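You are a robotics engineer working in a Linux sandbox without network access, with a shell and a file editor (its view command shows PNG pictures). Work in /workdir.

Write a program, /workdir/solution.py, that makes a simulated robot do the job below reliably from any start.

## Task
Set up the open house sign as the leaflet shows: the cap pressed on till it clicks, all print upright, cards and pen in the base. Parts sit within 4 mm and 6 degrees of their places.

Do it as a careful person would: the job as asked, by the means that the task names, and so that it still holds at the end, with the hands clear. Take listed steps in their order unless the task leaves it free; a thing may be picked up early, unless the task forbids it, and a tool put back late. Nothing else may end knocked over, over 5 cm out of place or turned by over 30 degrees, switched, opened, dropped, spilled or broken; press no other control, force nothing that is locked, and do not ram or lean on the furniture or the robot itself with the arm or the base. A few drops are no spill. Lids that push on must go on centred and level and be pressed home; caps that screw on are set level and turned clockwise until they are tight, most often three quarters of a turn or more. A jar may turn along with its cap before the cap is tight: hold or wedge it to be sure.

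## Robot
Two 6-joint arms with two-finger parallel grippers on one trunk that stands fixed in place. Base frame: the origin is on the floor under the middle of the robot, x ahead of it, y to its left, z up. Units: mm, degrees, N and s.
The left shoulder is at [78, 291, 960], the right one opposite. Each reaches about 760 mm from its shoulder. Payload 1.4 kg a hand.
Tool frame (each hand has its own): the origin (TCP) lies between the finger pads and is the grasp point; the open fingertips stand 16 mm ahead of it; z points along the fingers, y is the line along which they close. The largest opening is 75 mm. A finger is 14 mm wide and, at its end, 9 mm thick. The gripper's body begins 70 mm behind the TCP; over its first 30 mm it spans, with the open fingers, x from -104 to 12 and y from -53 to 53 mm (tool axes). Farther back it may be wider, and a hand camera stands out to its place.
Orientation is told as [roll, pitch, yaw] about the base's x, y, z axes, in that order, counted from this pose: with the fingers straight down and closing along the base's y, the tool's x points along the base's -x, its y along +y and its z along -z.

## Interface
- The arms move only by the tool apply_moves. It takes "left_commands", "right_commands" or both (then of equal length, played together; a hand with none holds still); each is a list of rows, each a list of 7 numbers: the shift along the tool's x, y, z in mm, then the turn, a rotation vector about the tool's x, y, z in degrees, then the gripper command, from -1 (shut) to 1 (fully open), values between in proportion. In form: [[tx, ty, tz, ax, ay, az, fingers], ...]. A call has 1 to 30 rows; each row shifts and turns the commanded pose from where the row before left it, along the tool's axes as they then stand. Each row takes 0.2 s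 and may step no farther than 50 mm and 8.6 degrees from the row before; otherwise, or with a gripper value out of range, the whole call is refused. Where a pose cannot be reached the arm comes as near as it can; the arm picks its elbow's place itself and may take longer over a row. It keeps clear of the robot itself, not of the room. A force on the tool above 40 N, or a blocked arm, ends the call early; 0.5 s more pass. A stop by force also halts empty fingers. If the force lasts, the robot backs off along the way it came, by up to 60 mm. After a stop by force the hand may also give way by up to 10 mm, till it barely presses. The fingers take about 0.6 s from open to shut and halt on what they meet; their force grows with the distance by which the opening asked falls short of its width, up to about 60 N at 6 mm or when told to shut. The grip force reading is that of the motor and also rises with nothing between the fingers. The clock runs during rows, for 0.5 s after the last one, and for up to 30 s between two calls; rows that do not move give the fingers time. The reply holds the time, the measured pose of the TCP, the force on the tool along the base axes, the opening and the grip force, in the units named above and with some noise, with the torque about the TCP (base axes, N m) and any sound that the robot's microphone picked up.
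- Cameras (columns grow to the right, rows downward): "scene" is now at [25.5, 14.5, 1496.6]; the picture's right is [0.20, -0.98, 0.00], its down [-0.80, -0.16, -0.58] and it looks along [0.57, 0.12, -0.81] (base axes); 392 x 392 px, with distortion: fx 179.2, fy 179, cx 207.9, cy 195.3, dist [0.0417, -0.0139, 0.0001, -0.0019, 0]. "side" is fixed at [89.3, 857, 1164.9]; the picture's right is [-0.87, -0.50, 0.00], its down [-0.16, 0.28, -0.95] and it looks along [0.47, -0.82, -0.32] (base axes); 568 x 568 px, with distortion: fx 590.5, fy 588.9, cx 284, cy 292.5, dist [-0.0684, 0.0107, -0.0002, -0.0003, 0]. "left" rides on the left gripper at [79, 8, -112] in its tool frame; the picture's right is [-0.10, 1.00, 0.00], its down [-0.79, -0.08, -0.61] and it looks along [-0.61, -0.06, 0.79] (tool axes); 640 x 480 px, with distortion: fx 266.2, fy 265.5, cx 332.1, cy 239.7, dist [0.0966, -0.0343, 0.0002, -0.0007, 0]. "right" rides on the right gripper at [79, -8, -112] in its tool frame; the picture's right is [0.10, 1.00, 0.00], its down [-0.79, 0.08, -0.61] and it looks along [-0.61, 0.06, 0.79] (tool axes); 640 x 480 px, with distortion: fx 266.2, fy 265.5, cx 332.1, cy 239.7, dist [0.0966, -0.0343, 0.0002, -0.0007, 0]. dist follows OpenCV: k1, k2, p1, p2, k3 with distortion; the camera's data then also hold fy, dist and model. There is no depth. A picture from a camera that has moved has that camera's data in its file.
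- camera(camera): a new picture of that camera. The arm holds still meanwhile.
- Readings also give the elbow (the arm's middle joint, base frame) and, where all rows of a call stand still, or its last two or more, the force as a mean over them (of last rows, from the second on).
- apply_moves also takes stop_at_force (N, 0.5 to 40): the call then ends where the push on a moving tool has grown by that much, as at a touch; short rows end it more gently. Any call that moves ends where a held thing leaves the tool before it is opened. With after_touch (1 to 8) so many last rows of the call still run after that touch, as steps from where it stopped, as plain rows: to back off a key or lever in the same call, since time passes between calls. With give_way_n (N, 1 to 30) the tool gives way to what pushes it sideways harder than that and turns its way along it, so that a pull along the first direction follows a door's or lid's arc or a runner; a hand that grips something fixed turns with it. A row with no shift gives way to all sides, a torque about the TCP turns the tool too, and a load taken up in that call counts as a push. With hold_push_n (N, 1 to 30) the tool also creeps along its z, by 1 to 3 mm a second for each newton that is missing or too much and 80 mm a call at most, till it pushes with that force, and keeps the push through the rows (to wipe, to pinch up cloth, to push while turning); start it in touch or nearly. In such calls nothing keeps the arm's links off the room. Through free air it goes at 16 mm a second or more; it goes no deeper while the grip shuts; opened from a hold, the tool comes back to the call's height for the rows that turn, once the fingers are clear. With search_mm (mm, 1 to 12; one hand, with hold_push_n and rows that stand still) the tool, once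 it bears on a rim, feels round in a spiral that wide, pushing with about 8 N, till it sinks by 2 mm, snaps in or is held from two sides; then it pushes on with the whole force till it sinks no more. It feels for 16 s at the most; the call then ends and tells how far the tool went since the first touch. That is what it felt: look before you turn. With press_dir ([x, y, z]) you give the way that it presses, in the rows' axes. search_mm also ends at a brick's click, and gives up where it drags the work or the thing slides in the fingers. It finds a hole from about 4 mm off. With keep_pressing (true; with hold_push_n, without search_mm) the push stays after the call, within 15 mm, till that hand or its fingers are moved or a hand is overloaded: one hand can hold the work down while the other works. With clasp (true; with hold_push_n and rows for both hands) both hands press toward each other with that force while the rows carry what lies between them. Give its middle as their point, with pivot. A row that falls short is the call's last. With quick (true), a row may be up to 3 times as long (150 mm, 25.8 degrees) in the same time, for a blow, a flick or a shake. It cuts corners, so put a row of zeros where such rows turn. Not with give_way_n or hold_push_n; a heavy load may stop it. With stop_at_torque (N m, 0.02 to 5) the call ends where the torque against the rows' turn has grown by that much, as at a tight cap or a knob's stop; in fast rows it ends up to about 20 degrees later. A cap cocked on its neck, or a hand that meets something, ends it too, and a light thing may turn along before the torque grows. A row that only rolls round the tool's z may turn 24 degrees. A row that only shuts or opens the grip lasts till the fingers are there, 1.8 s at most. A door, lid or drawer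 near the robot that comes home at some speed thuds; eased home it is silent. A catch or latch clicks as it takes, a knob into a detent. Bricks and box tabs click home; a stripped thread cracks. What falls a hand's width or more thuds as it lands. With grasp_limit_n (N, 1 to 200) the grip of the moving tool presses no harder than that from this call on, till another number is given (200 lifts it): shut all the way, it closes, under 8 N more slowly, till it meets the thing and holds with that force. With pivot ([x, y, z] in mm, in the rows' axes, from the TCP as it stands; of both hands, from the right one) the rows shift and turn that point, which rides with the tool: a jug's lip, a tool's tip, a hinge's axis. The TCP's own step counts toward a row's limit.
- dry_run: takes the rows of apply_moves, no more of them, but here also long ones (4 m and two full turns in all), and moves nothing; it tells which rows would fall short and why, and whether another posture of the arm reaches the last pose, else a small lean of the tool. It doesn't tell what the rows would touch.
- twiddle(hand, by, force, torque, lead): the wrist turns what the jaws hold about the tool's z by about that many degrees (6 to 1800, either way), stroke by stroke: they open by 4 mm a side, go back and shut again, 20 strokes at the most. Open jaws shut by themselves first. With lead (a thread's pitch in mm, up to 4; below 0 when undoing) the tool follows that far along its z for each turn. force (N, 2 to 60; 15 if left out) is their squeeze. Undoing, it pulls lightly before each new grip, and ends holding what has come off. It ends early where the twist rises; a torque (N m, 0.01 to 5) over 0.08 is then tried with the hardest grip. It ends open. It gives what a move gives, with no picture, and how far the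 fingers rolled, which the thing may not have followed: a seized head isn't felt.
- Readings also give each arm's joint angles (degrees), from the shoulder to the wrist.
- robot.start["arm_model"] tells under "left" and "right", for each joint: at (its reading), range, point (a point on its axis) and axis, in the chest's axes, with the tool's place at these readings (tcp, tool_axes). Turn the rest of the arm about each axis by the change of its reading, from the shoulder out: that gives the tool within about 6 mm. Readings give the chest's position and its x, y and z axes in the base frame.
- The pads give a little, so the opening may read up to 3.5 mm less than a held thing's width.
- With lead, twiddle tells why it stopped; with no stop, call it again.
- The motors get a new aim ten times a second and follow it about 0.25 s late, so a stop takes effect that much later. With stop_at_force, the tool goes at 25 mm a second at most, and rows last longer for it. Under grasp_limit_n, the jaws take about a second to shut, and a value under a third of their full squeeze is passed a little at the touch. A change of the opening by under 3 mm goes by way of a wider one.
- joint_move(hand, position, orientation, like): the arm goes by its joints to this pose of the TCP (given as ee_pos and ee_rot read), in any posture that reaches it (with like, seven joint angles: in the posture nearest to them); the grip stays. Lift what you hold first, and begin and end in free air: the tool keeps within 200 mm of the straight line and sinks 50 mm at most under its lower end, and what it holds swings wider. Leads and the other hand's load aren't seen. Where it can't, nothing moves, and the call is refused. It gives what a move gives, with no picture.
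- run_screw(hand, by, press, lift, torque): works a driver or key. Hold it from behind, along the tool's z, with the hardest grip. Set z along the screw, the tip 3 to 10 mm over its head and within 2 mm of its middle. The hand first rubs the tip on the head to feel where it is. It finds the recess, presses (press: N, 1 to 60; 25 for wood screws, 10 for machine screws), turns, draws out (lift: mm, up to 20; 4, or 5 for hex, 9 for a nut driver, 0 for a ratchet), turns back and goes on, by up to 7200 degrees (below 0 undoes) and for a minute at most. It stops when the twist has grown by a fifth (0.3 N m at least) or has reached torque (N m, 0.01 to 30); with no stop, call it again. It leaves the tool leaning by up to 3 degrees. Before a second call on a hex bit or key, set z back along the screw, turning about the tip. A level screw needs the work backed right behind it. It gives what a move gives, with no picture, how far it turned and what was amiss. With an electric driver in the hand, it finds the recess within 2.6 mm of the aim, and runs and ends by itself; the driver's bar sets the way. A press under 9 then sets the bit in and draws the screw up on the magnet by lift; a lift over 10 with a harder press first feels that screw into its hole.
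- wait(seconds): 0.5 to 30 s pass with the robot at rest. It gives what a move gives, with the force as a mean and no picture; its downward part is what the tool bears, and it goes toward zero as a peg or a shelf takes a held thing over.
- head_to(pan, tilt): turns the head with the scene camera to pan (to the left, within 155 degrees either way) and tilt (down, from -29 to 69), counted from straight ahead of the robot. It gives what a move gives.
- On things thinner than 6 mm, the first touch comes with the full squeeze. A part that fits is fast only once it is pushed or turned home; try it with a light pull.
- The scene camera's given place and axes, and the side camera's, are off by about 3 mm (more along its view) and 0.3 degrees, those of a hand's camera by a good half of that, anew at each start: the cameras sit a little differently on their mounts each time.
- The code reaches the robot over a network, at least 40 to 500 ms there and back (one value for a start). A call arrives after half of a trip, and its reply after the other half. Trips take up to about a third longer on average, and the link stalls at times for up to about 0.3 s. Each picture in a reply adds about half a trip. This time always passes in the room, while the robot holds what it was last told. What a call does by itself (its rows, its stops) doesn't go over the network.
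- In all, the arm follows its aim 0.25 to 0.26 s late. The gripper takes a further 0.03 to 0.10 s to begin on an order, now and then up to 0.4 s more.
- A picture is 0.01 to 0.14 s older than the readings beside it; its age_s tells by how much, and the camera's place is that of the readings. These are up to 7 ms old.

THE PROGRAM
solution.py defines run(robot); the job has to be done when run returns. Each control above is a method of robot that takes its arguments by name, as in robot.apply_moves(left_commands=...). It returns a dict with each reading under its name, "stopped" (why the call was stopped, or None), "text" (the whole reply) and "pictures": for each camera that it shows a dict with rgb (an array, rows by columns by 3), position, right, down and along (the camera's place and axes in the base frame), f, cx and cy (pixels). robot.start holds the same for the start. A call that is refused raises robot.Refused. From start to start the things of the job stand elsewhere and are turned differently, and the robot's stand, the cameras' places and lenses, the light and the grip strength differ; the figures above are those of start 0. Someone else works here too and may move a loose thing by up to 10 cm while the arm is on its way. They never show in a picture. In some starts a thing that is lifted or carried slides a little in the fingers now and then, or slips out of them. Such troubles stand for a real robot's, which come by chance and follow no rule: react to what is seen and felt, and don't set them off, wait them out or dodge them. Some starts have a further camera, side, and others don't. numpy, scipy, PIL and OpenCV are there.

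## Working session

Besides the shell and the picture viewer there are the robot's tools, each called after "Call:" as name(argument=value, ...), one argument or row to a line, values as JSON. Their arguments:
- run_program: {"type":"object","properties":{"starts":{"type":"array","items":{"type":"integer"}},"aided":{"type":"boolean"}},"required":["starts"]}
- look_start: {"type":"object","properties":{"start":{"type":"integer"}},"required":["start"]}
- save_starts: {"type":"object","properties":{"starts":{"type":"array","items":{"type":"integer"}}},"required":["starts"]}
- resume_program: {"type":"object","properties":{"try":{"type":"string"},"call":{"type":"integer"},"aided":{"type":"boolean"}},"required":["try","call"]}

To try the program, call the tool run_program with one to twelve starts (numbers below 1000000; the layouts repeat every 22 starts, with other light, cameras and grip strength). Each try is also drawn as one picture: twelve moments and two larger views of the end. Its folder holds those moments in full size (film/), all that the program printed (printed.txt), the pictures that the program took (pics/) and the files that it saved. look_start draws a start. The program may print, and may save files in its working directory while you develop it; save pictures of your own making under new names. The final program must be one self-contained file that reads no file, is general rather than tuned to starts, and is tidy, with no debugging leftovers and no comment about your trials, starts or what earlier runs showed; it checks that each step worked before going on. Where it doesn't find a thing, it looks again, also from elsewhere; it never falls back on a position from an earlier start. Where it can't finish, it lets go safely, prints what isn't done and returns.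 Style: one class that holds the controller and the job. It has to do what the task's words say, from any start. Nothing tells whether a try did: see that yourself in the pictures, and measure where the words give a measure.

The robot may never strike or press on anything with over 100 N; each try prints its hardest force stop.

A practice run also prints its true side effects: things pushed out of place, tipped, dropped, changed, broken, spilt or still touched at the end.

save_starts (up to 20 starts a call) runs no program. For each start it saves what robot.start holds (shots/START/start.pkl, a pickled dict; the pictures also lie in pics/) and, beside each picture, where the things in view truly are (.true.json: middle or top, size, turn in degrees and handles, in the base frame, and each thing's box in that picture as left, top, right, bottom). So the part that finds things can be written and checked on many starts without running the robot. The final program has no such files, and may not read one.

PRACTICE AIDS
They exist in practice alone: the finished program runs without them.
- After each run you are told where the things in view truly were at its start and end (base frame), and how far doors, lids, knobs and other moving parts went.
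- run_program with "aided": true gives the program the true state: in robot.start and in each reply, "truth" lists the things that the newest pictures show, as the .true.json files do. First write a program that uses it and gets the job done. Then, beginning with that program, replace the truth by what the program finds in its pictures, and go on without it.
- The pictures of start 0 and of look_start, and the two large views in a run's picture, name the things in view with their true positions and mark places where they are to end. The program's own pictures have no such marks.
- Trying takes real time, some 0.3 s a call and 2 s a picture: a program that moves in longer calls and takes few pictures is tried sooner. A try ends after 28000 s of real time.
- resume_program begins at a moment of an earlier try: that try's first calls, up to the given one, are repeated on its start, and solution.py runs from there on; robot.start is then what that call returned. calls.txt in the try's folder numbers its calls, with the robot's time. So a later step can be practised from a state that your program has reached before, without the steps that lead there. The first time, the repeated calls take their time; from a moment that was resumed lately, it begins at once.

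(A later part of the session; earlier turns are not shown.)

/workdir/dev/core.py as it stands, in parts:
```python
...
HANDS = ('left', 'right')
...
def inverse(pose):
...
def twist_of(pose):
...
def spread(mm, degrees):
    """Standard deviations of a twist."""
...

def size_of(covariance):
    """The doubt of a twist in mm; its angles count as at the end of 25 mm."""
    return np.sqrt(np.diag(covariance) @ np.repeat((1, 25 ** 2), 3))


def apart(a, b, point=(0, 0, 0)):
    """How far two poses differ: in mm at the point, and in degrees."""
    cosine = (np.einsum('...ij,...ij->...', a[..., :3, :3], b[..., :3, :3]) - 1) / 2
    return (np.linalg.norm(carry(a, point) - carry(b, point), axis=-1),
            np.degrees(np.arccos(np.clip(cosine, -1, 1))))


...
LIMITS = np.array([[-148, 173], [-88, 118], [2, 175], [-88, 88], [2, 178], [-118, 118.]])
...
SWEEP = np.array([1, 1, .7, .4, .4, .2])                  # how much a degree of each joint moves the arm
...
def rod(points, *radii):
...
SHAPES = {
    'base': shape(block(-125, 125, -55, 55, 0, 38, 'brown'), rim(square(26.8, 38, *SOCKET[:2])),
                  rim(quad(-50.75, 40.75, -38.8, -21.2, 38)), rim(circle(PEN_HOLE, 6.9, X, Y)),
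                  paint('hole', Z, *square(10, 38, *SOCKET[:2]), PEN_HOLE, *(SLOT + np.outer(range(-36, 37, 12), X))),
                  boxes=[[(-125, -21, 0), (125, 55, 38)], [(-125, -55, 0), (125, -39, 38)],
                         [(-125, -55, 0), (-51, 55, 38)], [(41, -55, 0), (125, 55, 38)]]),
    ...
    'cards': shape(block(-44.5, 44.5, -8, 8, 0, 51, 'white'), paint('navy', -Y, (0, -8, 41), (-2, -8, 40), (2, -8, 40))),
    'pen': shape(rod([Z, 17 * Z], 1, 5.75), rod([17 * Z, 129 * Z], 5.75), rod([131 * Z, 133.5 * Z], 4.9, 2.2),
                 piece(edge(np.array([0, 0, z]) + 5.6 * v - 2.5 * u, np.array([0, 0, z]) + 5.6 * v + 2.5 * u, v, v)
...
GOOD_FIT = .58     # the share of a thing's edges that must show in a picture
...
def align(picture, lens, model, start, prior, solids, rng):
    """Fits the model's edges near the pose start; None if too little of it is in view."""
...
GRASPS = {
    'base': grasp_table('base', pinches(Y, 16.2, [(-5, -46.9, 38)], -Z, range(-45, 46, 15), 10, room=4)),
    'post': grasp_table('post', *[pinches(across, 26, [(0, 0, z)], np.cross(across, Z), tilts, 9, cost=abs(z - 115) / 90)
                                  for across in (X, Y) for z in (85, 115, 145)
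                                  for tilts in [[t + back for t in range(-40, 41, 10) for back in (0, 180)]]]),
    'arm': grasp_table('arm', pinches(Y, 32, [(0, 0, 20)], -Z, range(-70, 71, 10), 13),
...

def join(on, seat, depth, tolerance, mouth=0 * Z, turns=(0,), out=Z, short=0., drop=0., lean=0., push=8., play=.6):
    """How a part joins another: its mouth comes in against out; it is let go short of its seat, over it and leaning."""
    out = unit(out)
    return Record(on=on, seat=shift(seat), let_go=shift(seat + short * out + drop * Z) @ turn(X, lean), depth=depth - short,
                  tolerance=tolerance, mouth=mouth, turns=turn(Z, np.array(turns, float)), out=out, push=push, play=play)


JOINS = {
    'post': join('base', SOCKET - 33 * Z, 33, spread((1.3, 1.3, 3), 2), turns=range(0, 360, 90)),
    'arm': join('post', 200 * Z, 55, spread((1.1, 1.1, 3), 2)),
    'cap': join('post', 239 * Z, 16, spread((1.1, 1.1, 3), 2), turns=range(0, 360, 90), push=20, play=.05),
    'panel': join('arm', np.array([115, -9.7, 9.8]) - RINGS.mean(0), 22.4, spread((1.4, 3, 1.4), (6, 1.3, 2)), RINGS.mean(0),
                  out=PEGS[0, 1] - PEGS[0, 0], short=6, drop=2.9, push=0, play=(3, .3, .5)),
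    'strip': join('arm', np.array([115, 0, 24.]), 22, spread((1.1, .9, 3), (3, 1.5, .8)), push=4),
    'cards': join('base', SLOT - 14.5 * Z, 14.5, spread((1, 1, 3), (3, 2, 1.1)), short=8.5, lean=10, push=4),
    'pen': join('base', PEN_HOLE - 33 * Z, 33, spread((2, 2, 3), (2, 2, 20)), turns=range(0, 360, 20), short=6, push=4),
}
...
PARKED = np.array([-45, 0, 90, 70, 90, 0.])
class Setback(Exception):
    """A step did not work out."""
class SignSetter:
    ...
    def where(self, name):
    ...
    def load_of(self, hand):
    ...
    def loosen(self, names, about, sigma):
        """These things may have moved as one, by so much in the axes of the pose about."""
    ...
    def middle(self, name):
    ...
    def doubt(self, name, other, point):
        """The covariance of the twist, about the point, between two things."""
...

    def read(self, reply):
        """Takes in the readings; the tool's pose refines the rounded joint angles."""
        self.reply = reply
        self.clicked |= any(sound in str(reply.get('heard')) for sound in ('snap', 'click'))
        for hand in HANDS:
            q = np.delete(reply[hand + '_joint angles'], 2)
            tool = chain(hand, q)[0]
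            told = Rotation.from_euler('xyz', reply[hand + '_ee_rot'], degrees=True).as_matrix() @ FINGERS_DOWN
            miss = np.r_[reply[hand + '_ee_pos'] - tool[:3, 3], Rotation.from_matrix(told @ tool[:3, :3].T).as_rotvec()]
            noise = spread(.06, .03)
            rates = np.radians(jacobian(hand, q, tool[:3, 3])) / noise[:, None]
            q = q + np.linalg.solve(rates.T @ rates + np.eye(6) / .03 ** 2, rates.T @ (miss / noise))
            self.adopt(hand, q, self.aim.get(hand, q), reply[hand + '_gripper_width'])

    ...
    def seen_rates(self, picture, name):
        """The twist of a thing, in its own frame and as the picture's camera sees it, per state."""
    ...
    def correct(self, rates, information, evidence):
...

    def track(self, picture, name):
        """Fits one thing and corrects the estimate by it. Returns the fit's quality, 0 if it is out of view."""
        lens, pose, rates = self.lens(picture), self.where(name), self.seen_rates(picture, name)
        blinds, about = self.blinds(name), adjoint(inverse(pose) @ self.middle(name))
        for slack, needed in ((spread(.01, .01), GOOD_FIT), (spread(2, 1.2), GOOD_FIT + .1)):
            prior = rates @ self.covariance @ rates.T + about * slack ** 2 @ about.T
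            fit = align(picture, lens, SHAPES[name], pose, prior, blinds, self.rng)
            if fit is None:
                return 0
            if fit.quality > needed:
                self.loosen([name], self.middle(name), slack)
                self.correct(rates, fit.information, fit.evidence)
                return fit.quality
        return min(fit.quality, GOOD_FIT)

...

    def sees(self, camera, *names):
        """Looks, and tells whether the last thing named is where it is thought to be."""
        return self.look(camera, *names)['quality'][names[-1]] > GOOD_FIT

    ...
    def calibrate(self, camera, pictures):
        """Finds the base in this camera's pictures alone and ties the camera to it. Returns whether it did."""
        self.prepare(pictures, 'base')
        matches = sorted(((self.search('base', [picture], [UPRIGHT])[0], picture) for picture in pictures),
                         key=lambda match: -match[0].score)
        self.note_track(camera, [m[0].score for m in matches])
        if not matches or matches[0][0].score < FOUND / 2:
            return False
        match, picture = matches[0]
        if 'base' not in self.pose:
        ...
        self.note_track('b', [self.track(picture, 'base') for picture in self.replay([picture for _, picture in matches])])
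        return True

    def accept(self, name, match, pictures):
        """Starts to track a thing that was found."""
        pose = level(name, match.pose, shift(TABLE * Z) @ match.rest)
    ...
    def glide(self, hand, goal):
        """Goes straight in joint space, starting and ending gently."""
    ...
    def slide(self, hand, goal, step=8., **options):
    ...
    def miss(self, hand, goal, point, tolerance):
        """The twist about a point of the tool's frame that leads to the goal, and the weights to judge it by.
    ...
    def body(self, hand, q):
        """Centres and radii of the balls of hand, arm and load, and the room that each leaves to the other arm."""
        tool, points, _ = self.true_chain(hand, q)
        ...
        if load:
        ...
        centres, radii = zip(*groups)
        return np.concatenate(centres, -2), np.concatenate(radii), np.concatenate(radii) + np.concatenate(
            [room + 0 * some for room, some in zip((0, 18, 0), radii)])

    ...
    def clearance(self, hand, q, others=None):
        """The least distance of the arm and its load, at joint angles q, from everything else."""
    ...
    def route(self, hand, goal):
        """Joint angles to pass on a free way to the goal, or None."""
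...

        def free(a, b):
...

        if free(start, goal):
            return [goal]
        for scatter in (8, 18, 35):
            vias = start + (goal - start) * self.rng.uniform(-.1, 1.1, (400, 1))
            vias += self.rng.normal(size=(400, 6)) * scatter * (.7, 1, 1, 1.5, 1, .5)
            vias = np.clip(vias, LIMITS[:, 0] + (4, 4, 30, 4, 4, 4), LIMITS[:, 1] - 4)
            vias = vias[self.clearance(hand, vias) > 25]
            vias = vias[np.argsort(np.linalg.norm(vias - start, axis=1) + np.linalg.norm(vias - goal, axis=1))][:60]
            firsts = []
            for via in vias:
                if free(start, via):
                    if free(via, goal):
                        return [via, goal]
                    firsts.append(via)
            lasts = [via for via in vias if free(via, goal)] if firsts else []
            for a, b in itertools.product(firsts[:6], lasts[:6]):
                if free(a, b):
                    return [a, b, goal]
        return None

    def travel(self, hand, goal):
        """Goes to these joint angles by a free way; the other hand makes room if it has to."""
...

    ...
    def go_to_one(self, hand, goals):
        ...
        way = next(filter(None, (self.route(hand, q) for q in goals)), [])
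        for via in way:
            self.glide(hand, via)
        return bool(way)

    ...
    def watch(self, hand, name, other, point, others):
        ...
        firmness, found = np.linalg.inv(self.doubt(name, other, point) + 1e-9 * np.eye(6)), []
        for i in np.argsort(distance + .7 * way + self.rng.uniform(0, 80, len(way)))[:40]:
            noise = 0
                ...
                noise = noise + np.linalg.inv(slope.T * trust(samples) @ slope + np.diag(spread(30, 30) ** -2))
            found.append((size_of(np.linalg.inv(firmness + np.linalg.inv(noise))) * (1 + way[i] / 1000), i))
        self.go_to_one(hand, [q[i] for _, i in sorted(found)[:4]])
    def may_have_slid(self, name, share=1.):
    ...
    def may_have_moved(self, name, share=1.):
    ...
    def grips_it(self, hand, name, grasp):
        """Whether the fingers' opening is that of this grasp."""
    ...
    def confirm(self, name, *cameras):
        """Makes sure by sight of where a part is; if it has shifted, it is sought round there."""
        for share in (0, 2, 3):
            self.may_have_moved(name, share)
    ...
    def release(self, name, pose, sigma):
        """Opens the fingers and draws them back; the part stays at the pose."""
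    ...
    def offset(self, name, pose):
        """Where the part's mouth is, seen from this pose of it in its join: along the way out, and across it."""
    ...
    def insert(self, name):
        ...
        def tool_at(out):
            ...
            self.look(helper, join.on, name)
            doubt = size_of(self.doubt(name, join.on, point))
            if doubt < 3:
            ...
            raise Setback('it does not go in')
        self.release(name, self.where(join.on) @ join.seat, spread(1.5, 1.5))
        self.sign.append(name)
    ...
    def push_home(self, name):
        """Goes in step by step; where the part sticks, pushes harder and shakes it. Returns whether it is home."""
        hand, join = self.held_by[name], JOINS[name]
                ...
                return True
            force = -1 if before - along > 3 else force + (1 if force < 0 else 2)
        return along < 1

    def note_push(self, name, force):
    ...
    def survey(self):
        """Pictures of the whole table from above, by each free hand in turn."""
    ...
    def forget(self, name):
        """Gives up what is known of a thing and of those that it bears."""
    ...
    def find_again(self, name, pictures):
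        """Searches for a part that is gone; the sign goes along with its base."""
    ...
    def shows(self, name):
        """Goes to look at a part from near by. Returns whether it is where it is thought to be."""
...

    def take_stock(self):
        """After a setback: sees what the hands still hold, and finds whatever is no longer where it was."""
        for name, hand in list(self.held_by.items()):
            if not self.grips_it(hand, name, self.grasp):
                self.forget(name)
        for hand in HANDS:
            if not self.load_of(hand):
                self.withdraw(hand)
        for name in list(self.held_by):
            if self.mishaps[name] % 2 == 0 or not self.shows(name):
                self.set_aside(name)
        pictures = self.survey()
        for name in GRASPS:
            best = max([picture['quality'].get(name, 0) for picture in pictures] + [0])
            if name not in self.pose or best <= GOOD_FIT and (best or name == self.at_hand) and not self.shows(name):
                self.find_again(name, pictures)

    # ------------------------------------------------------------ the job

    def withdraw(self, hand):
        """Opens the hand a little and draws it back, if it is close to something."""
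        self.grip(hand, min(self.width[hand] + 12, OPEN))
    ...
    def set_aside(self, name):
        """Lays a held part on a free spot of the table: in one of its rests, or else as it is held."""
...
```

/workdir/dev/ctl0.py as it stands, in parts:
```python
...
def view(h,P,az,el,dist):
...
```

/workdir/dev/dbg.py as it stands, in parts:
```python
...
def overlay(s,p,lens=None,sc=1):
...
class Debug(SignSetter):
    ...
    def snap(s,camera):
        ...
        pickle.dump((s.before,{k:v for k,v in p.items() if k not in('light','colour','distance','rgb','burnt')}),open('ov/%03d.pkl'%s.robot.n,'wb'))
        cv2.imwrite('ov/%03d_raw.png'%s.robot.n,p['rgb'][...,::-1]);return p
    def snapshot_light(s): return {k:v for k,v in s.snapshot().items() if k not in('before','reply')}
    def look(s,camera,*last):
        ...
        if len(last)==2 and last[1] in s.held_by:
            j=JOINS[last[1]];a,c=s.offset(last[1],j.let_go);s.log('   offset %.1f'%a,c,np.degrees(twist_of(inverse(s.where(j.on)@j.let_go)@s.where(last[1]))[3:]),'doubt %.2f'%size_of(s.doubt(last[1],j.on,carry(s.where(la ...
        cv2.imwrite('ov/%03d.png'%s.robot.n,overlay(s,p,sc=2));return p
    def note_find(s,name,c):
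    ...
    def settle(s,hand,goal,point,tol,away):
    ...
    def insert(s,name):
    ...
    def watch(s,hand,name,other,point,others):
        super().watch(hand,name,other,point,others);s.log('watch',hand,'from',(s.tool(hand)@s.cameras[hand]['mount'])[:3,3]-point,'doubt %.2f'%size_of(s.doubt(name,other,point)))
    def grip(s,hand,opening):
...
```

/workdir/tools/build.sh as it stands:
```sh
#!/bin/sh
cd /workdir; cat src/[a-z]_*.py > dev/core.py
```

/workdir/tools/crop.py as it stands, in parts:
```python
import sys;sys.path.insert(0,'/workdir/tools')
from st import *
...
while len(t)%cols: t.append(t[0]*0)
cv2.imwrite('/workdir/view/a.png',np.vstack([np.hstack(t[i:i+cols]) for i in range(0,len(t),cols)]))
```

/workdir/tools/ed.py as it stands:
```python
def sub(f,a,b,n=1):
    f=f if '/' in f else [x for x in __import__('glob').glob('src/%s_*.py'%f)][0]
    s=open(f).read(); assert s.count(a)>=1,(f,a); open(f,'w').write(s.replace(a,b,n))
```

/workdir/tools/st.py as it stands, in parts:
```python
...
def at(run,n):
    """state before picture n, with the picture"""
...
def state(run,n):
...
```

```bash
cd /workdir; python3 - <<'EOF'
import sys;sys.path.insert(0,'tools')
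from ed import sub
def cut(f,a,b,new):
    import glob
    f=glob.glob('src/%s_*.py'%f)[0];s=open(f).read();i=s.index(a);j=s.index(b,i) if b else len(s);open(f,'w').write(s[:i]+new+s[j:])
cut('e',"    def track(self, picture, name):","    def sees(self",'''    def track(self, picture, name, closely=False):
        """Fits one thing and corrects the estimate by it. Returns the fit's quality, 0 if it is out of view.

        It is sought within the estimate's doubt, then a little beyond and, if closely, as if it had slid or been pushed.
        """
        lens, pose, rates = self.lens(picture), self.where(name), self.seen_rates(picture, name)
        blinds, before, trials = self.blinds(name), self.covariance.copy(), []
        for level, slack in enumerate((spread(.01, .01), spread(2, 1.2), spread(0, 0))[:2 + closely]):
            self.loosen([name], self.middle(name), slack)
            if level == 2:
                self.may_have_moved(name, 2.5)
            fit = align(picture, lens, SHAPES[name], pose, rates @ self.covariance @ rates.T, blinds, self.rng)
            if fit is None:
                break
            trials.append((fit.quality - .07 * level, fit, self.covariance.copy()))
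            if trials[-1][0] > (.8 if closely else GOOD_FIT):
                break
        merit, fit, covariance = max(trials, key=lambda trial: trial[0], default=(0, None, None))
        self.covariance = covariance if merit > GOOD_FIT else before
        if merit > GOOD_FIT:
            self.correct(rates, fit.information, fit.evidence)
        return merit

    def look(self, camera, *last):
        """Takes a picture and tracks the parts in it, those named last and closely. Returns it, with each fit's quality."""
        picture = self.snap(camera)
        names = [name for name in GRASPS if name in self.pose and name not in last] + list(last)
        picture['quality'] = {name: self.track(picture, name, name in last) for name in names}
        return picture

''')
sub('b',"rod([Z, 17 * Z], 1, 5.75), rod([17 * Z, 129 * Z], 5.75)","rod([Z, 9 * Z], 1, 4), rod([9 * Z, 17 * Z], 4, 5.75), rod([17 * Z, 129 * Z], 5.75)")
cut('a',"def size_of(covariance):","def apart(","")
sub('e','''    def read(self, reply):''','''    def vagueness(self, name, covariance):
        """How great this doubt of a part is, beside what its join tolerates."""
        join = JOINS.get(name, JOINS['post'])
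        weights = np.kron(np.eye(2), self.where(join.on)[:3, :3].T) / join.tolerance[:, None]
        return np.sqrt(np.trace(weights @ covariance @ weights.T))

    def read(self, reply):''')
sub('e','''        join = JOINS.get(name, JOINS['post'])
        weights = np.kron(np.eye(2), self.where(join.on)[:3, :3].T) / join.tolerance[:, None]
''','''        weights = np.kron(np.eye(2), self.where('base')[:3, :3].T) / JOINS.get(name, JOINS['post']).tolerance[:, None]
''')
sub('g',"size_of(np.linalg.inv(firmness + np.linalg.inv(noise))) * (1 + way[i] / 1000)","self.vagueness(name, np.linalg.inv(firmness + np.linalg.inv(noise))) * (1 + way[i] / 1000)")
sub('g',"self.rng.uniform(0, 80, len(way)))[:40]","self.rng.uniform(0, 160, len(way)))[:60]")
sub('g',"""        for via in way:
            self.glide(hand, via)
        return bool(way)""","""        with contextlib.suppress(Setback):
            for via in way:
                self.glide(hand, via)
        return bool(way)""")
sub('g',"for share in (0, 2, 3):","for share in (0, 3):")
cut('g',"            doubt = size_of(","        self.release(name, self.where(join.on) @ join.seat",'''            doubt = self.vagueness(name, self.doubt(name, join.on, point))
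            if doubt < 2.5:
                self.slide(hand, tool_at(join.depth + 7), 5)
            if doubt < .65:
                break
        if doubt > 2.5:
            raise Setback('its place is not to be seen')
        for _ in range(4):
            for _ in range(3):
                self.look(hand, join.on, name)
                self.look(helper, join.on, name)
                target = self.target(name, join.depth + 3)
                if np.linalg.norm(self.miss(hand, *target[:3])[0]) < 1.2:
                    break
                self.settle(hand, *target)
            self.push_home(name)
            self.may_have_moved(join.on, .5)
            self.may_have_slid(name, .5)
            self.look(hand, join.on, name)
            self.look(helper, join.on, name)
            along, across = self.offset(name, join.let_go)
            if self.clicked or along < join.enough and np.linalg.norm(across) < 3.5:
                break
            self.slide(hand, tool_at(join.depth + 7), 4, learn=False)
            self.may_have_moved(join.on, .5)
        else:
            self.slide(hand, tool_at(join.depth + 25), 5)
            raise Setback('it does not go in')
''')
sub('g',"pushes harder and shakes it. Returns whether it is home.","pushes harder and shakes it.")
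sub('g',"""                return True
            force = -1 if before - along > 3 else force + (1 if force < 0 else 2)
        return along < 1
""","""                break
            force = -1 if before - along > 3 else force + (1 if force < 0 else 2)
""")
sub('d',"short=0., drop=0., lean=0., push=8., play=.6):","short=0., drop=0., lean=0.,\n         enough=2.5, push=8., play=.6):")
sub('d',"out=out, push=push, play=play)","out=out,\n                  enough=enough, push=push, play=play)")
sub('d',"turns=range(0, 360, 90), push=20,","turns=range(0, 360, 90), enough=1, push=20,")
sub('d',"short=6, drop=2.9, push=0,","short=6, drop=2.9, enough=5, push=0,")
sub('d',"spread((2, 2, 3), (2, 2, 20)), turns=range(0, 360, 20), short=6, push=4","spread((2, 2, 3), (2, 2, 45)), turns=range(0, 360, 20), short=6, enough=6, push=4")
sub('e',"""        return np.concatenate(centres, -2), np.concatenate(radii), np.concatenate(radii) + np.concatenate(
            [room + 0 * some for room, some in zip((0, 18, 0), radii)])""","""        return np.concatenate(centres, -2), np.concatenate(radii), np.concatenate(radii) * 1.55""")
sub('e',"and the room that each leaves to the other arm.","and the wider radii that the other arm keeps clear of.")
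cut('e',"        if free(start, goal):","    def travel(",'''        if free(start, goal):
            return [goal]
        ways = [[start]], [[goal]]
        for side, scatter in zip(itertools.cycle((0, 1)), (18, 18, 8, 8, 35, 35) * 2):
            stems = self.rng.integers(0, len(ways[side]), 300)
            tips, far = np.array([way[-1] for way in ways[side]])[stems], ways[1 - side][0][0]
            vias = tips + (far - tips) * self.rng.uniform(-.2, 1, (300, 1)) ** 3
            vias += self.rng.normal(size=(300, 6)) * scatter * (.7, 1, 1, 1.5, 1, .5)
            vias = np.clip(vias, LIMITS[:, 0] + (4, 4, 30, 4, 4, 4), LIMITS[:, 1] - 4)
            length = np.linalg.norm(vias - tips, axis=1) + np.linalg.norm(vias - far, axis=1)
            length += np.linalg.norm(tips - ways[side][0][0], axis=1) + 1000 * (self.clearance(hand, vias) < 25)
            for i in np.argsort(length)[:25]:
                if length[i] < 1000 and free(tips[i], vias[i]):
                    ways[side].append(ways[side][stems[i]] + [vias[i]])
                    for other in sorted(ways[1 - side], key=lambda way: len(way) + abs(way[-1] - vias[i]) @ SWEEP / 40)[:3]:
                        if free(vias[i], other[-1]):
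                            return (ways[side][-1] + other[::-1])[::1 - 2 * side][1:]
        return None

''')
cut('h',"    def take_stock(self):","    # ------------------------------------------------------------ the job",'''    def take_stock(self):
        """After a setback: sees what the hands still hold, and finds whatever is no longer where it was."""
        for name, hand in list(self.held_by.items()):
            if not self.grips_it(hand, name, self.grasp):
                self.forget(name)
        for hand in HANDS:
            if not self.load_of(hand):
                self.withdraw(hand)
        mishaps = self.mishaps[self.at_hand]
        for name in list(self.held_by):
            if mishaps % 3 == 0 or not self.shows(name):
                self.set_aside(name)
        if mishaps % 2 and all(name in self.pose for name in GRASPS) and self.shows('base') and self.shows(self.at_hand):
            return
        pictures = self.survey()
        for name in GRASPS:
            best = max([picture['quality'].get(name, 0) for picture in pictures] + [0])
            if name not in self.pose or best <= GOOD_FIT and (best or name == self.at_hand) and not self.shows(name):
                self.find_again(name, pictures)

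''')
d='dev/dbg.py'
s=open(d).read()
s=s.replace("size_of(s.doubt(last[1],","s.vagueness(last[1],s.doubt(last[1],").replace("size_of(s.doubt(name,other,point))","s.vagueness(name,s.doubt(name,other,point))").replace("        cv2.imwrite('ov/%03d.png'%s.robot.n,overlay(s,p,sc=2));return p","        return p")
open(d,'w').write(s)
EOF
sh tools/build.sh; cat > tools/ov.py <<'EOF'
import sys;sys.path.insert(0,'/workdir/tools')
from st import *
# ov.py run cols calls... : whole pictures with the model's edges
run,cols=sys.argv[1],int(sys.argv[2]);t=[];W=1280//cols
for n in map(int,sys.argv[3:]):
    s,p=at(run,n)
    for k in GRASPS:
        if k in s.pose: s.track(p,k)
    im=cv2.resize(np.ascontiguousarray(overlay(s,p,sc=2 if cols==1 else 1)),(W,W*3//4),interpolation=cv2.INTER_AREA);cv2.putText(im,'%d %s'%(n,p['camera']),(4,18),0,.6,(0,255,255),2);t.append(im)
while len(t)%cols: t.append(t[0]*0)
cv2.imwrite('/workdir/view/a.png',np.vstack([np.hstack(t[i:i+cols]) for i in range(0,len(t),cols)]))
EOF
python3 - <<'EOF'
import sys,time;sys.path.insert(0,'tools')
from st import *
for n in (352,354,367,370,375,377,380,385,388,395,543,549,551,554,557,559,560,563,564,570,571,590,591):
    try: s,p=at('024_start8',n)
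    except Exception: continue
    out=[]
    for k in range(3):
        s,p=at('024_start8',n);s.rng=np.random.default_rng(k);q=s.track(p,'pen',True);out.append('%.2f %s'%(q,(twist_of(inverse(GRASPS['pen'].grip[s.grasp])@inverse(s.pose['pen']))/spread(1,1))[[0,2,4]]))
    print(n,p['camera']==s.held_by['pen'],*out)
s=state('024_start8',352)
for k in range(5):
    t=time.time();w=s.route('left',PARKED);print(w and len(w),'%.1fs'%(time.time()-t),end='; ')
EOF
```

```text
352 True 0.97 [ 1.4 -1.8 -7.2] 0.97 [ 1.3 -1.8 -7.1] 0.97 [ 1.4 -1.8 -7.2]
354 True 0.85 [ 0.9  0.6 -7.1] 0.80 [ 0.4  1.8 -7.6] 0.85 [ 0.9  0.6 -7.3]
367 True 0.52 [ 0.6 -0.1 -3.9] 0.55 [ 0.6 -0.1 -3.9] 0.55 [ 0.6 -0.1 -3.9]
370 False 1.00 [-3.2  0.7 -2.5] 1.00 [-3.2  0.7 -2.4] 1.00 [-3.3  0.7 -2.4]
375 True 0.83 [-0.8  4.7 -5.7] 0.85 [ 0.8  1.2 -9. ] 0.83 [ 0.8  1.2 -9. ]
377 False 0.86 [ 0.2  1.2 -1.1] 0.86 [ 0.2  1.2 -1. ] 0.86 [ 0.2  1.2 -1.1]
380 False 0.78 [ 1.   2.3 -1.2] 0.78 [ 1.1  2.4 -1.2] 0.78 [ 0.9  2.4 -1.1]
385 True 0.82 [  0.2   1.1 -10.7] 0.82 [  0.2   1.1 -10.7] 0.82 [  0.3   1.1 -10.8]
388 True 0.93 [  0.8   1.6 -10.7] 0.91 [  0.8   1.6 -10.6] 0.93 [  0.8   1.6 -10.7]
395 True 0.84 [ 0.3  2.1 -9.4] 0.84 [ 0.3  2.1 -9.3] 0.84 [ 0.3  2.1 -9.4]
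543 True 0.92 [ 0.4 -0.1 -2. ] 0.92 [ 0.4 -0.1 -2. ] 0.92 [ 0.4 -0.1 -1.9]
551 False 0.63 [-1.9 -1.2 -1. ] 0.72 [-0.2  1.7 -1.6] 0.66 [-2.  -0.9 -0.9]
554 False 0.73 [-1.2 -0.6 -0. ] 0.71 [-1.2 -0.6 -0. ] 0.73 [-1.2 -0.6 -0. ]
557 False 0.58 [  1.8   0.7 -11.7] 0.68 [-2.9 -0.2 -0.4] 0.70 [-0.7 -2.2 -0.8]
559 True 0.86 [  2.5   0.6 -10.2] 0.86 [  2.5   0.5 -10.3] 0.86 [  2.5   0.6 -10.3]
560 False 0.57 [  2.3   1.1 -12.1] 0.57 [  2.3   1.1 -12.1] 0.57 [  2.3   1.1 -12.1]
563 True 0.86 [  2.3   0.9 -11.4] 0.86 [  2.3   0.9 -11.4] 0.86 [  2.3   0.9 -11.4]
564 False 0.69 [ 0.3 -2.2 -0.6] 0.53 [  2.2   1.1 -12.2] 0.56 [  2.2   1.1 -12.2]
570 True 0.80 [ 2.1 -0.  -9.8] 0.80 [ 2.1 -0.1 -9.8] 0.80 [ 2.1  0.  -9.9]
571 False 0.59 [ 2.6 -2.2 -9.1] 0.68 [-3.3  0.1  2. ] 0.68 [-3.3  0.1  2. ]
590 True 0.71 [ 1.7 -0.5 -6.7] 0.71 [ 1.6 -0.5 -6.7] 0.71 [ 1.7 -0.5 -6.8]
591 False 0.52 [  2.2   0.9 -12.4] 0.55 [  2.2   0.9 -12.4] 0.57 [  2.2   0.9 -12.4]
4 2.7s; 4 3.3s; 4 2.7s; 4 3.3s; 3 2.9s; 
```

```bash
cd /workdir; ls; wc -l src/*.py; cat solution.py; cat tools/build.sh
```

```text
dev
geo.pkl
geo0.pkl
pics
runs
shots
solution.py
src
start0
tools
view
  163 src/a_geom.py
  189 src/b_shapes.py
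  262 src/c_vision.py
  104 src/d_job.py
  533 src/e_class.py
  136 src/f_plan.py
  257 src/g_work.py
  182 src/h_run.py
 1826 total
import os; os.environ['OMP_NUM_THREADS']='1'
import sys,traceback; sys.path.insert(0,'/workdir/dev')
from dbg import *
def run(robot):
    s=Debug(robot)
    try: s.run()
    except Exception: s.log(traceback.format_exc())
    finally: s.end()
#!/bin/sh
cd /workdir; cat src/[a-z]_*.py > dev/core.py
```

```bash
cd /workdir; cat src/a_geom.py src/b_shapes.py
```

```text
"""Sets up the open house sign: base, post, arm, cap, panel, strip, cards and pen.

The parts' edges are fitted to the pictures, and one Kalman filter keeps both their poses and
the errors of the arms' readings. Grasps, hand-overs and ways are planned from that estimate.
Units are mm, N and degrees; only rotation vectors and twists are in radians.
"""
import collections
import contextlib
import itertools
from types import SimpleNamespace as Record

import cv2
import numpy as np
from scipy import ndimage
from scipy.linalg import block_diag
from scipy.spatial.transform import Rotation

X, Y, Z = np.eye(3)
HANDS = ('left', 'right')
OTHER = {'left': 'right', 'right': 'left'}
TABLE = 740.0


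# ---------------------------------------------------------------- rigid motions

def unit(v):
    v = np.asarray(v, float)
    return v / np.maximum(np.linalg.norm(v, axis=-1, keepdims=True), 1e-12)


def skew(v):
    return np.cross(np.eye(3), np.asarray(v, float)[..., None, :])


def shift(offset):
    offset = np.asarray(offset, float)
    pose = np.tile(np.eye(4), offset.shape[:-1] + (1, 1))
    pose[..., :3, 3] = offset
    return pose


def turn(axis, degrees):
    angle = np.radians(degrees)[..., None, None]
    k = skew(axis)
    pose = shift(np.zeros(angle.shape[:-2] + (3,)))
    pose[..., :3, :3] += np.sin(angle) * k + (1 - np.cos(angle)) * (k @ k)
    return pose


def frame(origin, z, towards_x):
    """The pose at origin with this z axis and its x axis as near to towards_x as may be."""
    z = unit(z)
    y = unit(np.cross(z, towards_x))
    pose = shift(origin + 0 * y)
    pose[..., :3, :3] = np.stack(np.broadcast_arrays(np.cross(y, z), y, z), -1)
    return pose


def inverse(pose):
    back = shift(-np.einsum('...ji,...j->...i', pose[..., :3, :3], pose[..., :3, 3]))
    back[..., :3, :3] = np.swapaxes(pose[..., :3, :3], -1, -2)
    return back


def carry(pose, points):
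    """Points of the pose's frame in the outer frame; many poses give many sets of points."""
    moved = np.asarray(points, float) @ np.swapaxes(pose[..., :3, :3], -1, -2)
    return moved + (pose[..., None, :3, 3] if np.ndim(points) > 1 else pose[..., :3, 3])


def motion(twist):
    pose = shift(twist[:3])
    pose[:3, :3] = Rotation.from_rotvec(np.array(twist[3:])).as_matrix()
    return pose


def twist_of(pose):
    return np.r_[pose[:3, 3], Rotation.from_matrix(pose[:3, :3]).as_rotvec()]


def adjoint(pose):
    r = pose[:3, :3]
    return np.block([[r, skew(pose[:3, 3]) @ r], [0 * r, r]])


def spread(mm, degrees):
    """Standard deviations of a twist."""
    return np.r_[np.broadcast_to(mm, 3), np.radians(np.broadcast_to(degrees, 3))]


def apart(a, b, point=(0, 0, 0)):
    """How far two poses differ: in mm at the point, and in degrees."""
    cosine = (np.einsum('...ij,...ij->...', a[..., :3, :3], b[..., :3, :3]) - 1) / 2
    return (np.linalg.norm(carry(a, point) - carry(b, point), axis=-1),
            np.degrees(np.arccos(np.clip(cosine, -1, 1))))


# ---------------------------------------------------------------- the arms

SIDE = {'left': -1, 'right': 1}
SHOULDER = {hand: np.array([60., -300. * side, 960.]) for hand, side in SIDE.items()}
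LINKS = np.array([[0, 0, 0], [20, 0, 0], [0, 0, 264], [-60, 0, 245], [0, 0, 74], [0, 0, 0.]])
TCP = np.array([44, 0, 166.3])
LIMITS = np.array([[-148, 173], [-88, 118], [2, 175], [-88, 88], [2, 178], [-118, 118.]])
STIFFNESS = np.array([80, 80, 80, 10, 10, 10.])           # N m per radian
FRICTION = np.array([[.4, .33, .3, 1.1, .97, .85], [0, .135, .14, .2, 0, 0]])   # degrees of lag: plain, per N m
JERK = np.array([.12, .27, .35, .28, .15, .17])           # degrees by which a sticking joint misses its aim
SWEEP = np.array([1, 1, .7, .4, .4, .2])                  # how much a degree of each joint moves the arm
FINGERS_DOWN = np.diag([-1., 1., -1.])
FINGERTIP = 16.
OPEN = 75.


def chain(hand, q):
    """The tool's pose, and a point and the axis of each joint, for joint angles q."""
    side = SIDE[hand]
    pose = shift(SHOULDER[hand])
    points, axes = [], []
    for j, axis in enumerate((Z * side, Y, Y, Y, X * side, Z * side)):
        pose = pose @ shift(LINKS[j]) @ turn(axis, q[..., j] - (90 if j == 4 else 0))
        points.append(pose[..., :3, 3])
        axes.append(pose[..., :3, :3] @ axis)
    return pose @ shift(TCP), np.stack(points, -2), np.stack(axes, -2)


def jacobian(hand, q, point):
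    """Speed of a point that rides with the tool, and the tool's spin, per radian of each joint."""
    _, points, axes = chain(hand, q)
    return np.vstack([np.cross(axes, point - points).T, axes.T])


def solve_joints(hand, pose):
    """Joint angles for poses of the tool, and the mm that the elbow could still stretch."""
    mirror = np.array([1, SIDE[hand], 1])
    x, z = pose[..., :3, 0] * mirror, pose[..., :3, 2] * mirror
    wrist = (pose[..., :3, 3] - SHOULDER[hand]) * mirror - TCP[2] * z - TCP[0] * x
    pan = np.arctan2(wrist[..., 1], wrist[..., 0])
    c, s = np.cos(pan), np.sin(pan)
    (z_out, z_side), (x_out, x_side) = [(v[..., 0] * c + v[..., 1] * s, v[..., 1] * c - v[..., 0] * s)
                                        for v in (z, x)]
    pitch = np.arctan2(-z[..., 2], z_out)
    swing = -np.arcsin(np.clip(z_side, -1, 1))
    c, s = np.cos(pitch), np.sin(pitch)
    roll = np.arctan2((x_out * c - x[..., 2] * s) * np.sin(swing) + x_side * np.cos(swing),
                      -x_out * s - x[..., 2] * c)
    out = np.hypot(wrist[..., 0], wrist[..., 1]) - LINKS[1, 0] - LINKS[4, 2] * c
    up = wrist[..., 2] + LINKS[4, 2] * s
    upper, fore, span = LINKS[2, 2], np.linalg.norm(LINKS[3]), np.hypot(out, up)
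    bend = np.arccos(np.clip((span ** 2 - upper ** 2 - fore ** 2) / (2 * upper * fore), -1, 1))
    lift = np.arctan2(out, up) - np.arctan2(fore * np.sin(bend), upper + fore * np.cos(bend))
    elbow = bend + np.arctan2(-LINKS[3, 0], LINKS[3, 2])
    q = np.stack([pan, lift, elbow, pitch + np.pi / 2 - lift - elbow, swing + np.pi / 2, roll], -1)
    return np.degrees(q), upper + fore - span


def gravity_torque(points, axes, tool):
    """The arm's own weight about each joint, N m."""
    masses = ((1, 1.2, points[..., 1:3, :].mean(-2)), (2, 1., points[..., 2:4, :].mean(-2)),
              (4, .5, points[..., 4, :]), (5, .9, carry(tool, (-44, 0, -100))))
    return sum((np.arange(6) <= last) * (np.cross(centre[..., None, :] - points, -Z) * axes).sum(-1) * kg * 9.81e-3
               for last, kg, centre in masses)


# ---------------------------------------------------------------- shapes
# A part's frame has x to the right, y to the back and z up, as it stands in the finished sign.

# Brightness, warmth and redness beside the table's, as logarithms: means, then spreads.
COLOURS = {'table': ((.03, 0, -.01), (.25, .07, .025)), 'paper': ((.25, -.38, -.02), (.42, .15, .04)),
           'brown': ((-.62, .06, .12), (.33, .15, .05)), 'hole': ((-1.45, .08, .2), (.5, .25, .1)),
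           'gold': ((-.4, .45, -.06), (.4, .35, .08)), 'black': ((-1.15, -.2, .03), (.4, .22, .06)),
           'navy': ((-.85, -.7, .14), (.35, .22, .13)), 'red': ((-.75, .7, .65), (.35, .25, .2))}
HUES = list(COLOURS) + ['white']


def quad(x0, x1, y0, y1, z):
    return np.array([[x0, y0, z], [x1, y0, z], [x1, y1, z], [x0, y1, z]], float)


def square(width, z, x=0, y=0):
    return quad(x - width / 2, x + width / 2, y - width / 2, y + width / 2, z)


def circle(centre, radius, u, v):
    angles = np.arange(12) * np.pi / 6
    return centre + radius * 1.023 * (np.outer(np.cos(angles), u) + np.outer(np.sin(angles), v))


def edge(a, b, face=0 * Z, other_face=0 * Z, radii=(0, 0), outline=False):
    """A row: the ends, the normals of the faces beside it, a rod's radii, whether only an outline shows."""
    return np.r_[a, b, face, other_face, radii, outline]


def dots(points, colour, face, other_face=None):
    """Rows: a place and its colour. With two faces, a place beside their edge that lacks the colour."""
    rest = np.r_[face, face if other_face is None else other_face, HUES.index(colour), other_face is None]
    return [np.r_[point, rest] for point in points]


def piece(edges=(), solids=(), boxes=(), marks=()):
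    return Record(edges=list(edges), solids=list(solids), boxes=list(boxes), dots=list(marks))


def prism(low, high, colour=None, draw='bottom top sides', outline=False):
    """The convex solid between two quads."""
    corners = np.vstack([low, high])
    faces = [low, high] + [np.array([low[i - 1], low[i], high[i], high[i - 1]]) for i in range(4)]
    normals = [unit(np.cross(f[2] - f[0], f[3] - f[1])) for f in faces]
    normals = [n * np.sign(n @ (f.mean(0) - corners.mean(0))) for n, f in zip(normals, faces)]
    made = piece(solids=[[np.r_[n, n @ f[0]] for n, f in zip(normals, faces)]],
                 boxes=[[corners.min(0), corners.max(0)]])

    def fractions(a, b):
        count = min(int(np.linalg.norm(b - a) / 22) + 1, 6)
        return (np.arange(count)[:, None] + .5) / count

    for i in range(4):
        for kind, a, b, m, n in (('bottom', low[i - 1], low[i], 0, 2 + i), ('top', high[i - 1], high[i], 1, 2 + i),
                                 ('sides', low[i], high[i], 2 + i, 2 + (i + 1) % 4)):
            if kind in draw:
                made.edges.append(edge(a, b, normals[m], normals[n], outline=outline))
            if colour and (kind in draw or not draw):
                beside = a + (b - a) * fractions(a, b) + 4 * (normals[m] + normals[n])
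                made.dots += dots(beside, colour, normals[m], normals[n])
    for f, n in zip(faces, normals):
        if colour and min(np.linalg.norm(f[1] - f[0]), np.linalg.norm(f[2] - f[1])) > 8:
            made.dots += dots([(f[0] * (1 - s) + f[1] * s) * (1 - t) + (f[3] * (1 - s) + f[2] * s) * t
                               for s in fractions(f[0], f[1]) for t in fractions(f[1], f[2])], colour, n)
    return made


def block(x0, x1, y0, y1, z0, z1, *args, **kwargs):
    return prism(quad(x0, x1, y0, y1, z0), quad(x0, x1, y0, y1, z1), *args, **kwargs)


def rim(corners):
    return piece(edge(a, b, Z, Z) for a, b in zip(corners, np.roll(corners, 1, 0)))


def rod(points, *radii):
    radii = np.broadcast_to(radii, 2)
    return piece(edge(a, b, radii=radii * s) for a, b in zip(points, points[1:]) for s in (1, -1))


def paint(colour, face, *points):
    return piece(marks=dots(points, colour, face))


def shape(*pieces, boxes=None):
    """Edges and coloured dots for the cameras, solids that hide things, boxes and balls that collide."""
    made = Record(**{key: np.array([row for p in pieces for row in getattr(p, key)], float)
                     for key in ('edges', 'solids', 'boxes', 'dots')})
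    if boxes is not None:
        made.boxes = np.array(boxes, float)
    made.dots = made.dots.reshape(-1, 11)
    depth = (np.einsum('sfk,nk->nsf', made.solids[..., :3], made.dots[:, :3]) - made.solids[..., 3]).max(2)
    made.dots = made.dots[np.where(made.dots[:, 10] > 0, depth.min(1) > -.5, depth.min(1) > 3)]
    low, high = made.boxes[:, 0].min(0), made.boxes[:, 1].max(0)
    made.centre = (low + high) / 2
    made.corners = np.array([c for box in made.boxes for c in itertools.product(*box.T)])
    made.points = np.unique([p for a, b in made.boxes for p in itertools.product(
        *[np.linspace(s, t, int((t - s) / 40) + 2) for s, t in zip(a, b)])], axis=0)
    return made


SOCKET = np.array([-90, 22, 38.])
SLOT = np.array([-5, -30, 38.])
PEN_HOLE = np.array([100, -30, 38.])
RINGS = np.array([[-50, 0, 127.], [50, 0, 127.]])
PEGS = np.array([[[x, -7, 12], [x, -27, 17.5]] for x in (65, 165)])

SHAPES = {
    'base': shape(block(-125, 125, -55, 55, 0, 38, 'brown'), rim(square(26.8, 38, *SOCKET[:2])),
                  rim(quad(-50.75, 40.75, -38.8, -21.2, 38)), rim(circle(PEN_HOLE, 6.9, X, Y)),
                  paint('hole', Z, *square(10, 38, *SOCKET[:2]), PEN_HOLE, *(SLOT + np.outer(range(-36, 37, 12), X))),
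                  boxes=[[(-125, -21, 0), (125, 55, 38)], [(-125, -55, 0), (125, -39, 38)],
                         [(-125, -55, 0), (-51, 55, 38)], [(41, -55, 0), (125, 55, 38)]]),
    'leaflet': shape(block(-210, 210, 0, 3, 0, 304, None, outline=True),
                     paint('paper', -Y, *[(x, 0, z) for x in (-200, -150, -60, -20) for z in range(15, 100, 20)],
                           *[(x, 0, z) for x in (-203, 203) for z in range(20, 300, 30)]),
                     paint('brown', -Y, *[(x, 0, z) for x in (45, 70, 150, 175) for z in (22, 34, 72)]),
                     piece(marks=dots([(x, 0, -14) for x in range(-200, 201, 25)]
                                      + [(x, 0, z) for x in (-220, 220) for z in range(20, 300, 30)], 'paper', -Y, Y))),
    'panel': shape(block(-80, 80, -1.5, 1.5, 0, 104.5, 'navy', outline=True),
                   *[rod(circle(ring, 8.3, X, Z)[np.arange(-2, 9)], 2.5) for ring in RINGS],
                   *[rod([ring - 21 * Z, ring - 12 * Z], 4) for ring in RINGS],
                   paint('gold', -Y, *[ring + offset for ring in RINGS for offset in (8.4 * X, -8.4 * X, -14 * Z)]),
                   boxes=[[(-80, -2.5, 0), (80, 2.5, 105)]] + [[r + (-11, -2.5, -22), r + (11, 2.5, 11)] for r in RINGS]),
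    'strip': shape(block(-75, 75, -2, 2, 0, 42, 'red', outline=True)),
    'arm': shape(prism(square(32, 0), square(32, 35), 'white'), rim(square(19, 35)),
                 block(-40, -15, -7, 7, 0, 23.7, 'white'), block(15, 205, -7, 7, 0, 23.7, 'white'),
                 *[block(x, x + 13, -5.5, 5.5, 24, 46, 'gold', '') for x in (36.5, 181)],
                 *[rod(peg, 2.9) for peg in PEGS],
                 piece(boxes=[[peg.min(0) - (3, 0, 3), peg.max(0) + (3, 0, 3)] for peg in PEGS])),
    'post': shape(prism(square(22.5, 0), square(25.9, 2), None, 'bottom'), prism(square(25.9, 2), square(25.9, 200), 'white'),
                  prism(square(17.9, 199), square(17.9, 253), 'white', 'top sides'),
                  prism(square(17.9, 253), square(15, 255), None, 'top')),
    'cards': shape(block(-44.5, 44.5, -8, 8, 0, 51, 'white'), paint('navy', -Y, (0, -8, 41), (-2, -8, 40), (2, -8, 40))),
    'pen': shape(rod([Z, 9 * Z], 1, 4), rod([9 * Z, 17 * Z], 4, 5.75), rod([17 * Z, 129 * Z], 5.75), rod([131 * Z, 133.5 * Z], 4.9, 2.2),
                 piece(edge(np.array([0, 0, z]) + 5.6 * v - 2.5 * u, np.array([0, 0, z]) + 5.6 * v + 2.5 * u, v, v)
                       for z in (17, 79, 84) for u, v in ((X, Y), (X, -Y), (Y, X), (Y, -X))),
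                 prism(square(9, 19), square(9, 132), 'black', ''), prism(square(2, 0), square(9, 19), None, ''),
                 paint('gold', -Y, (0, -3, 9), (0, -4, 12), (0, -4.5, 15))),
    'cap': shape(prism(square(32, 0), square(32, 19), 'white', 'bottom sides'), prism(square(35.7, 18.8), square(35.7, 20.3)),
                 prism(square(35.7, 20.3), square(13, 36), 'white', 'top sides')),
    'holder': shape(block(-90, 90, -45, 45, 0, 18, None, '')),
    'pen rest': shape(block(-24, 24, -43, -34, 0, 15, None, ''), block(-24, 24, 35, 45, 0, 15, None, ''),
                      block(-5, 5, -45, 45, 0, 6, None, '')),
}


def hand_solids(width):
    """What the gripper hides from a camera, in the tool's frame."""
    pieces = [block(-110, 16, -58, 58, -200, -66)]
    for s in (-1, 1):
        def section(x0, x1, thick, z):
            return quad(x0, x1, *sorted((s * (width / 2 - 1.2), s * (width / 2 + thick))), z)
        pieces += [prism(section(-110, 12, 34, -68), section(-38, 9, 18, -14)),
                   prism(section(-38, 9, 18, -15), section(-7, 8, 7, 18))]
    return np.array([p.solids[0] for p in pieces])


# Balls (x, z, radius) that fill one finger, and balls (x, y, z, radius) for the rest of the hand.
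FINGER_BALLS = np.array([[-2, 12.5, 3.5], [2, 12.5, 3.5], [1, 5, 4.5], [-8, 5, 4.5], [0, -5, 6], [-14, -5, 6],
                         [-2, -17, 8], [-28, -18, 8], [-5, -32, 11], [-27, -33, 11], [-48, -34, 10],
                         [-8, -48, 14], [-40, -50, 14], [-70, -52, 14], [-93, -58, 13]])
HAND_BALLS = np.array([[x, y, -76, 20] for x in (-86, -46, -6) for y in (-35, 0, 35)]
                      + [[-44, 0, z, 36] for z in (-105, -135)] + [[79, 0, -112, 22], [45, 0, -112, 10], [15, 0, -112, 10]])


def hand_balls(width):
    x, z, radius = FINGER_BALLS.T
    return np.vstack([np.c_[x, s * (width / 2 + radius), z, radius] for s in (-1, 1)] + [HAND_BALLS])


def arm_balls(points):
    """Centres and radii of balls along the upper arm, the forearm and the wrist."""
    shares = ((1, .6), (2, 0), (2, .25), (2, .5), (2, .75), (3, 0), (4, 0))
    centres = [points[..., j, :] * (1 - t) + points[..., j + 1, :] * t for j, t in shares]
    return np.stack(centres, -2), np.array([50, 55, 50, 45, 45, 52, 55.])


def box_distance(points, boxes):
    """Signed distance of points from the nearest of the boxes."""
    nearest = np.inf
    for low, high in boxes:
        out = np.maximum(low - points, points - high)
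        deepest = np.maximum(np.maximum(out[..., 0], out[..., 1]), out[..., 2])
        out = np.maximum(out, 0)
        nearest = np.minimum(nearest, np.sqrt(np.einsum('...k,...k->...', out, out)) + np.minimum(deepest, 0))
    return nearest
```

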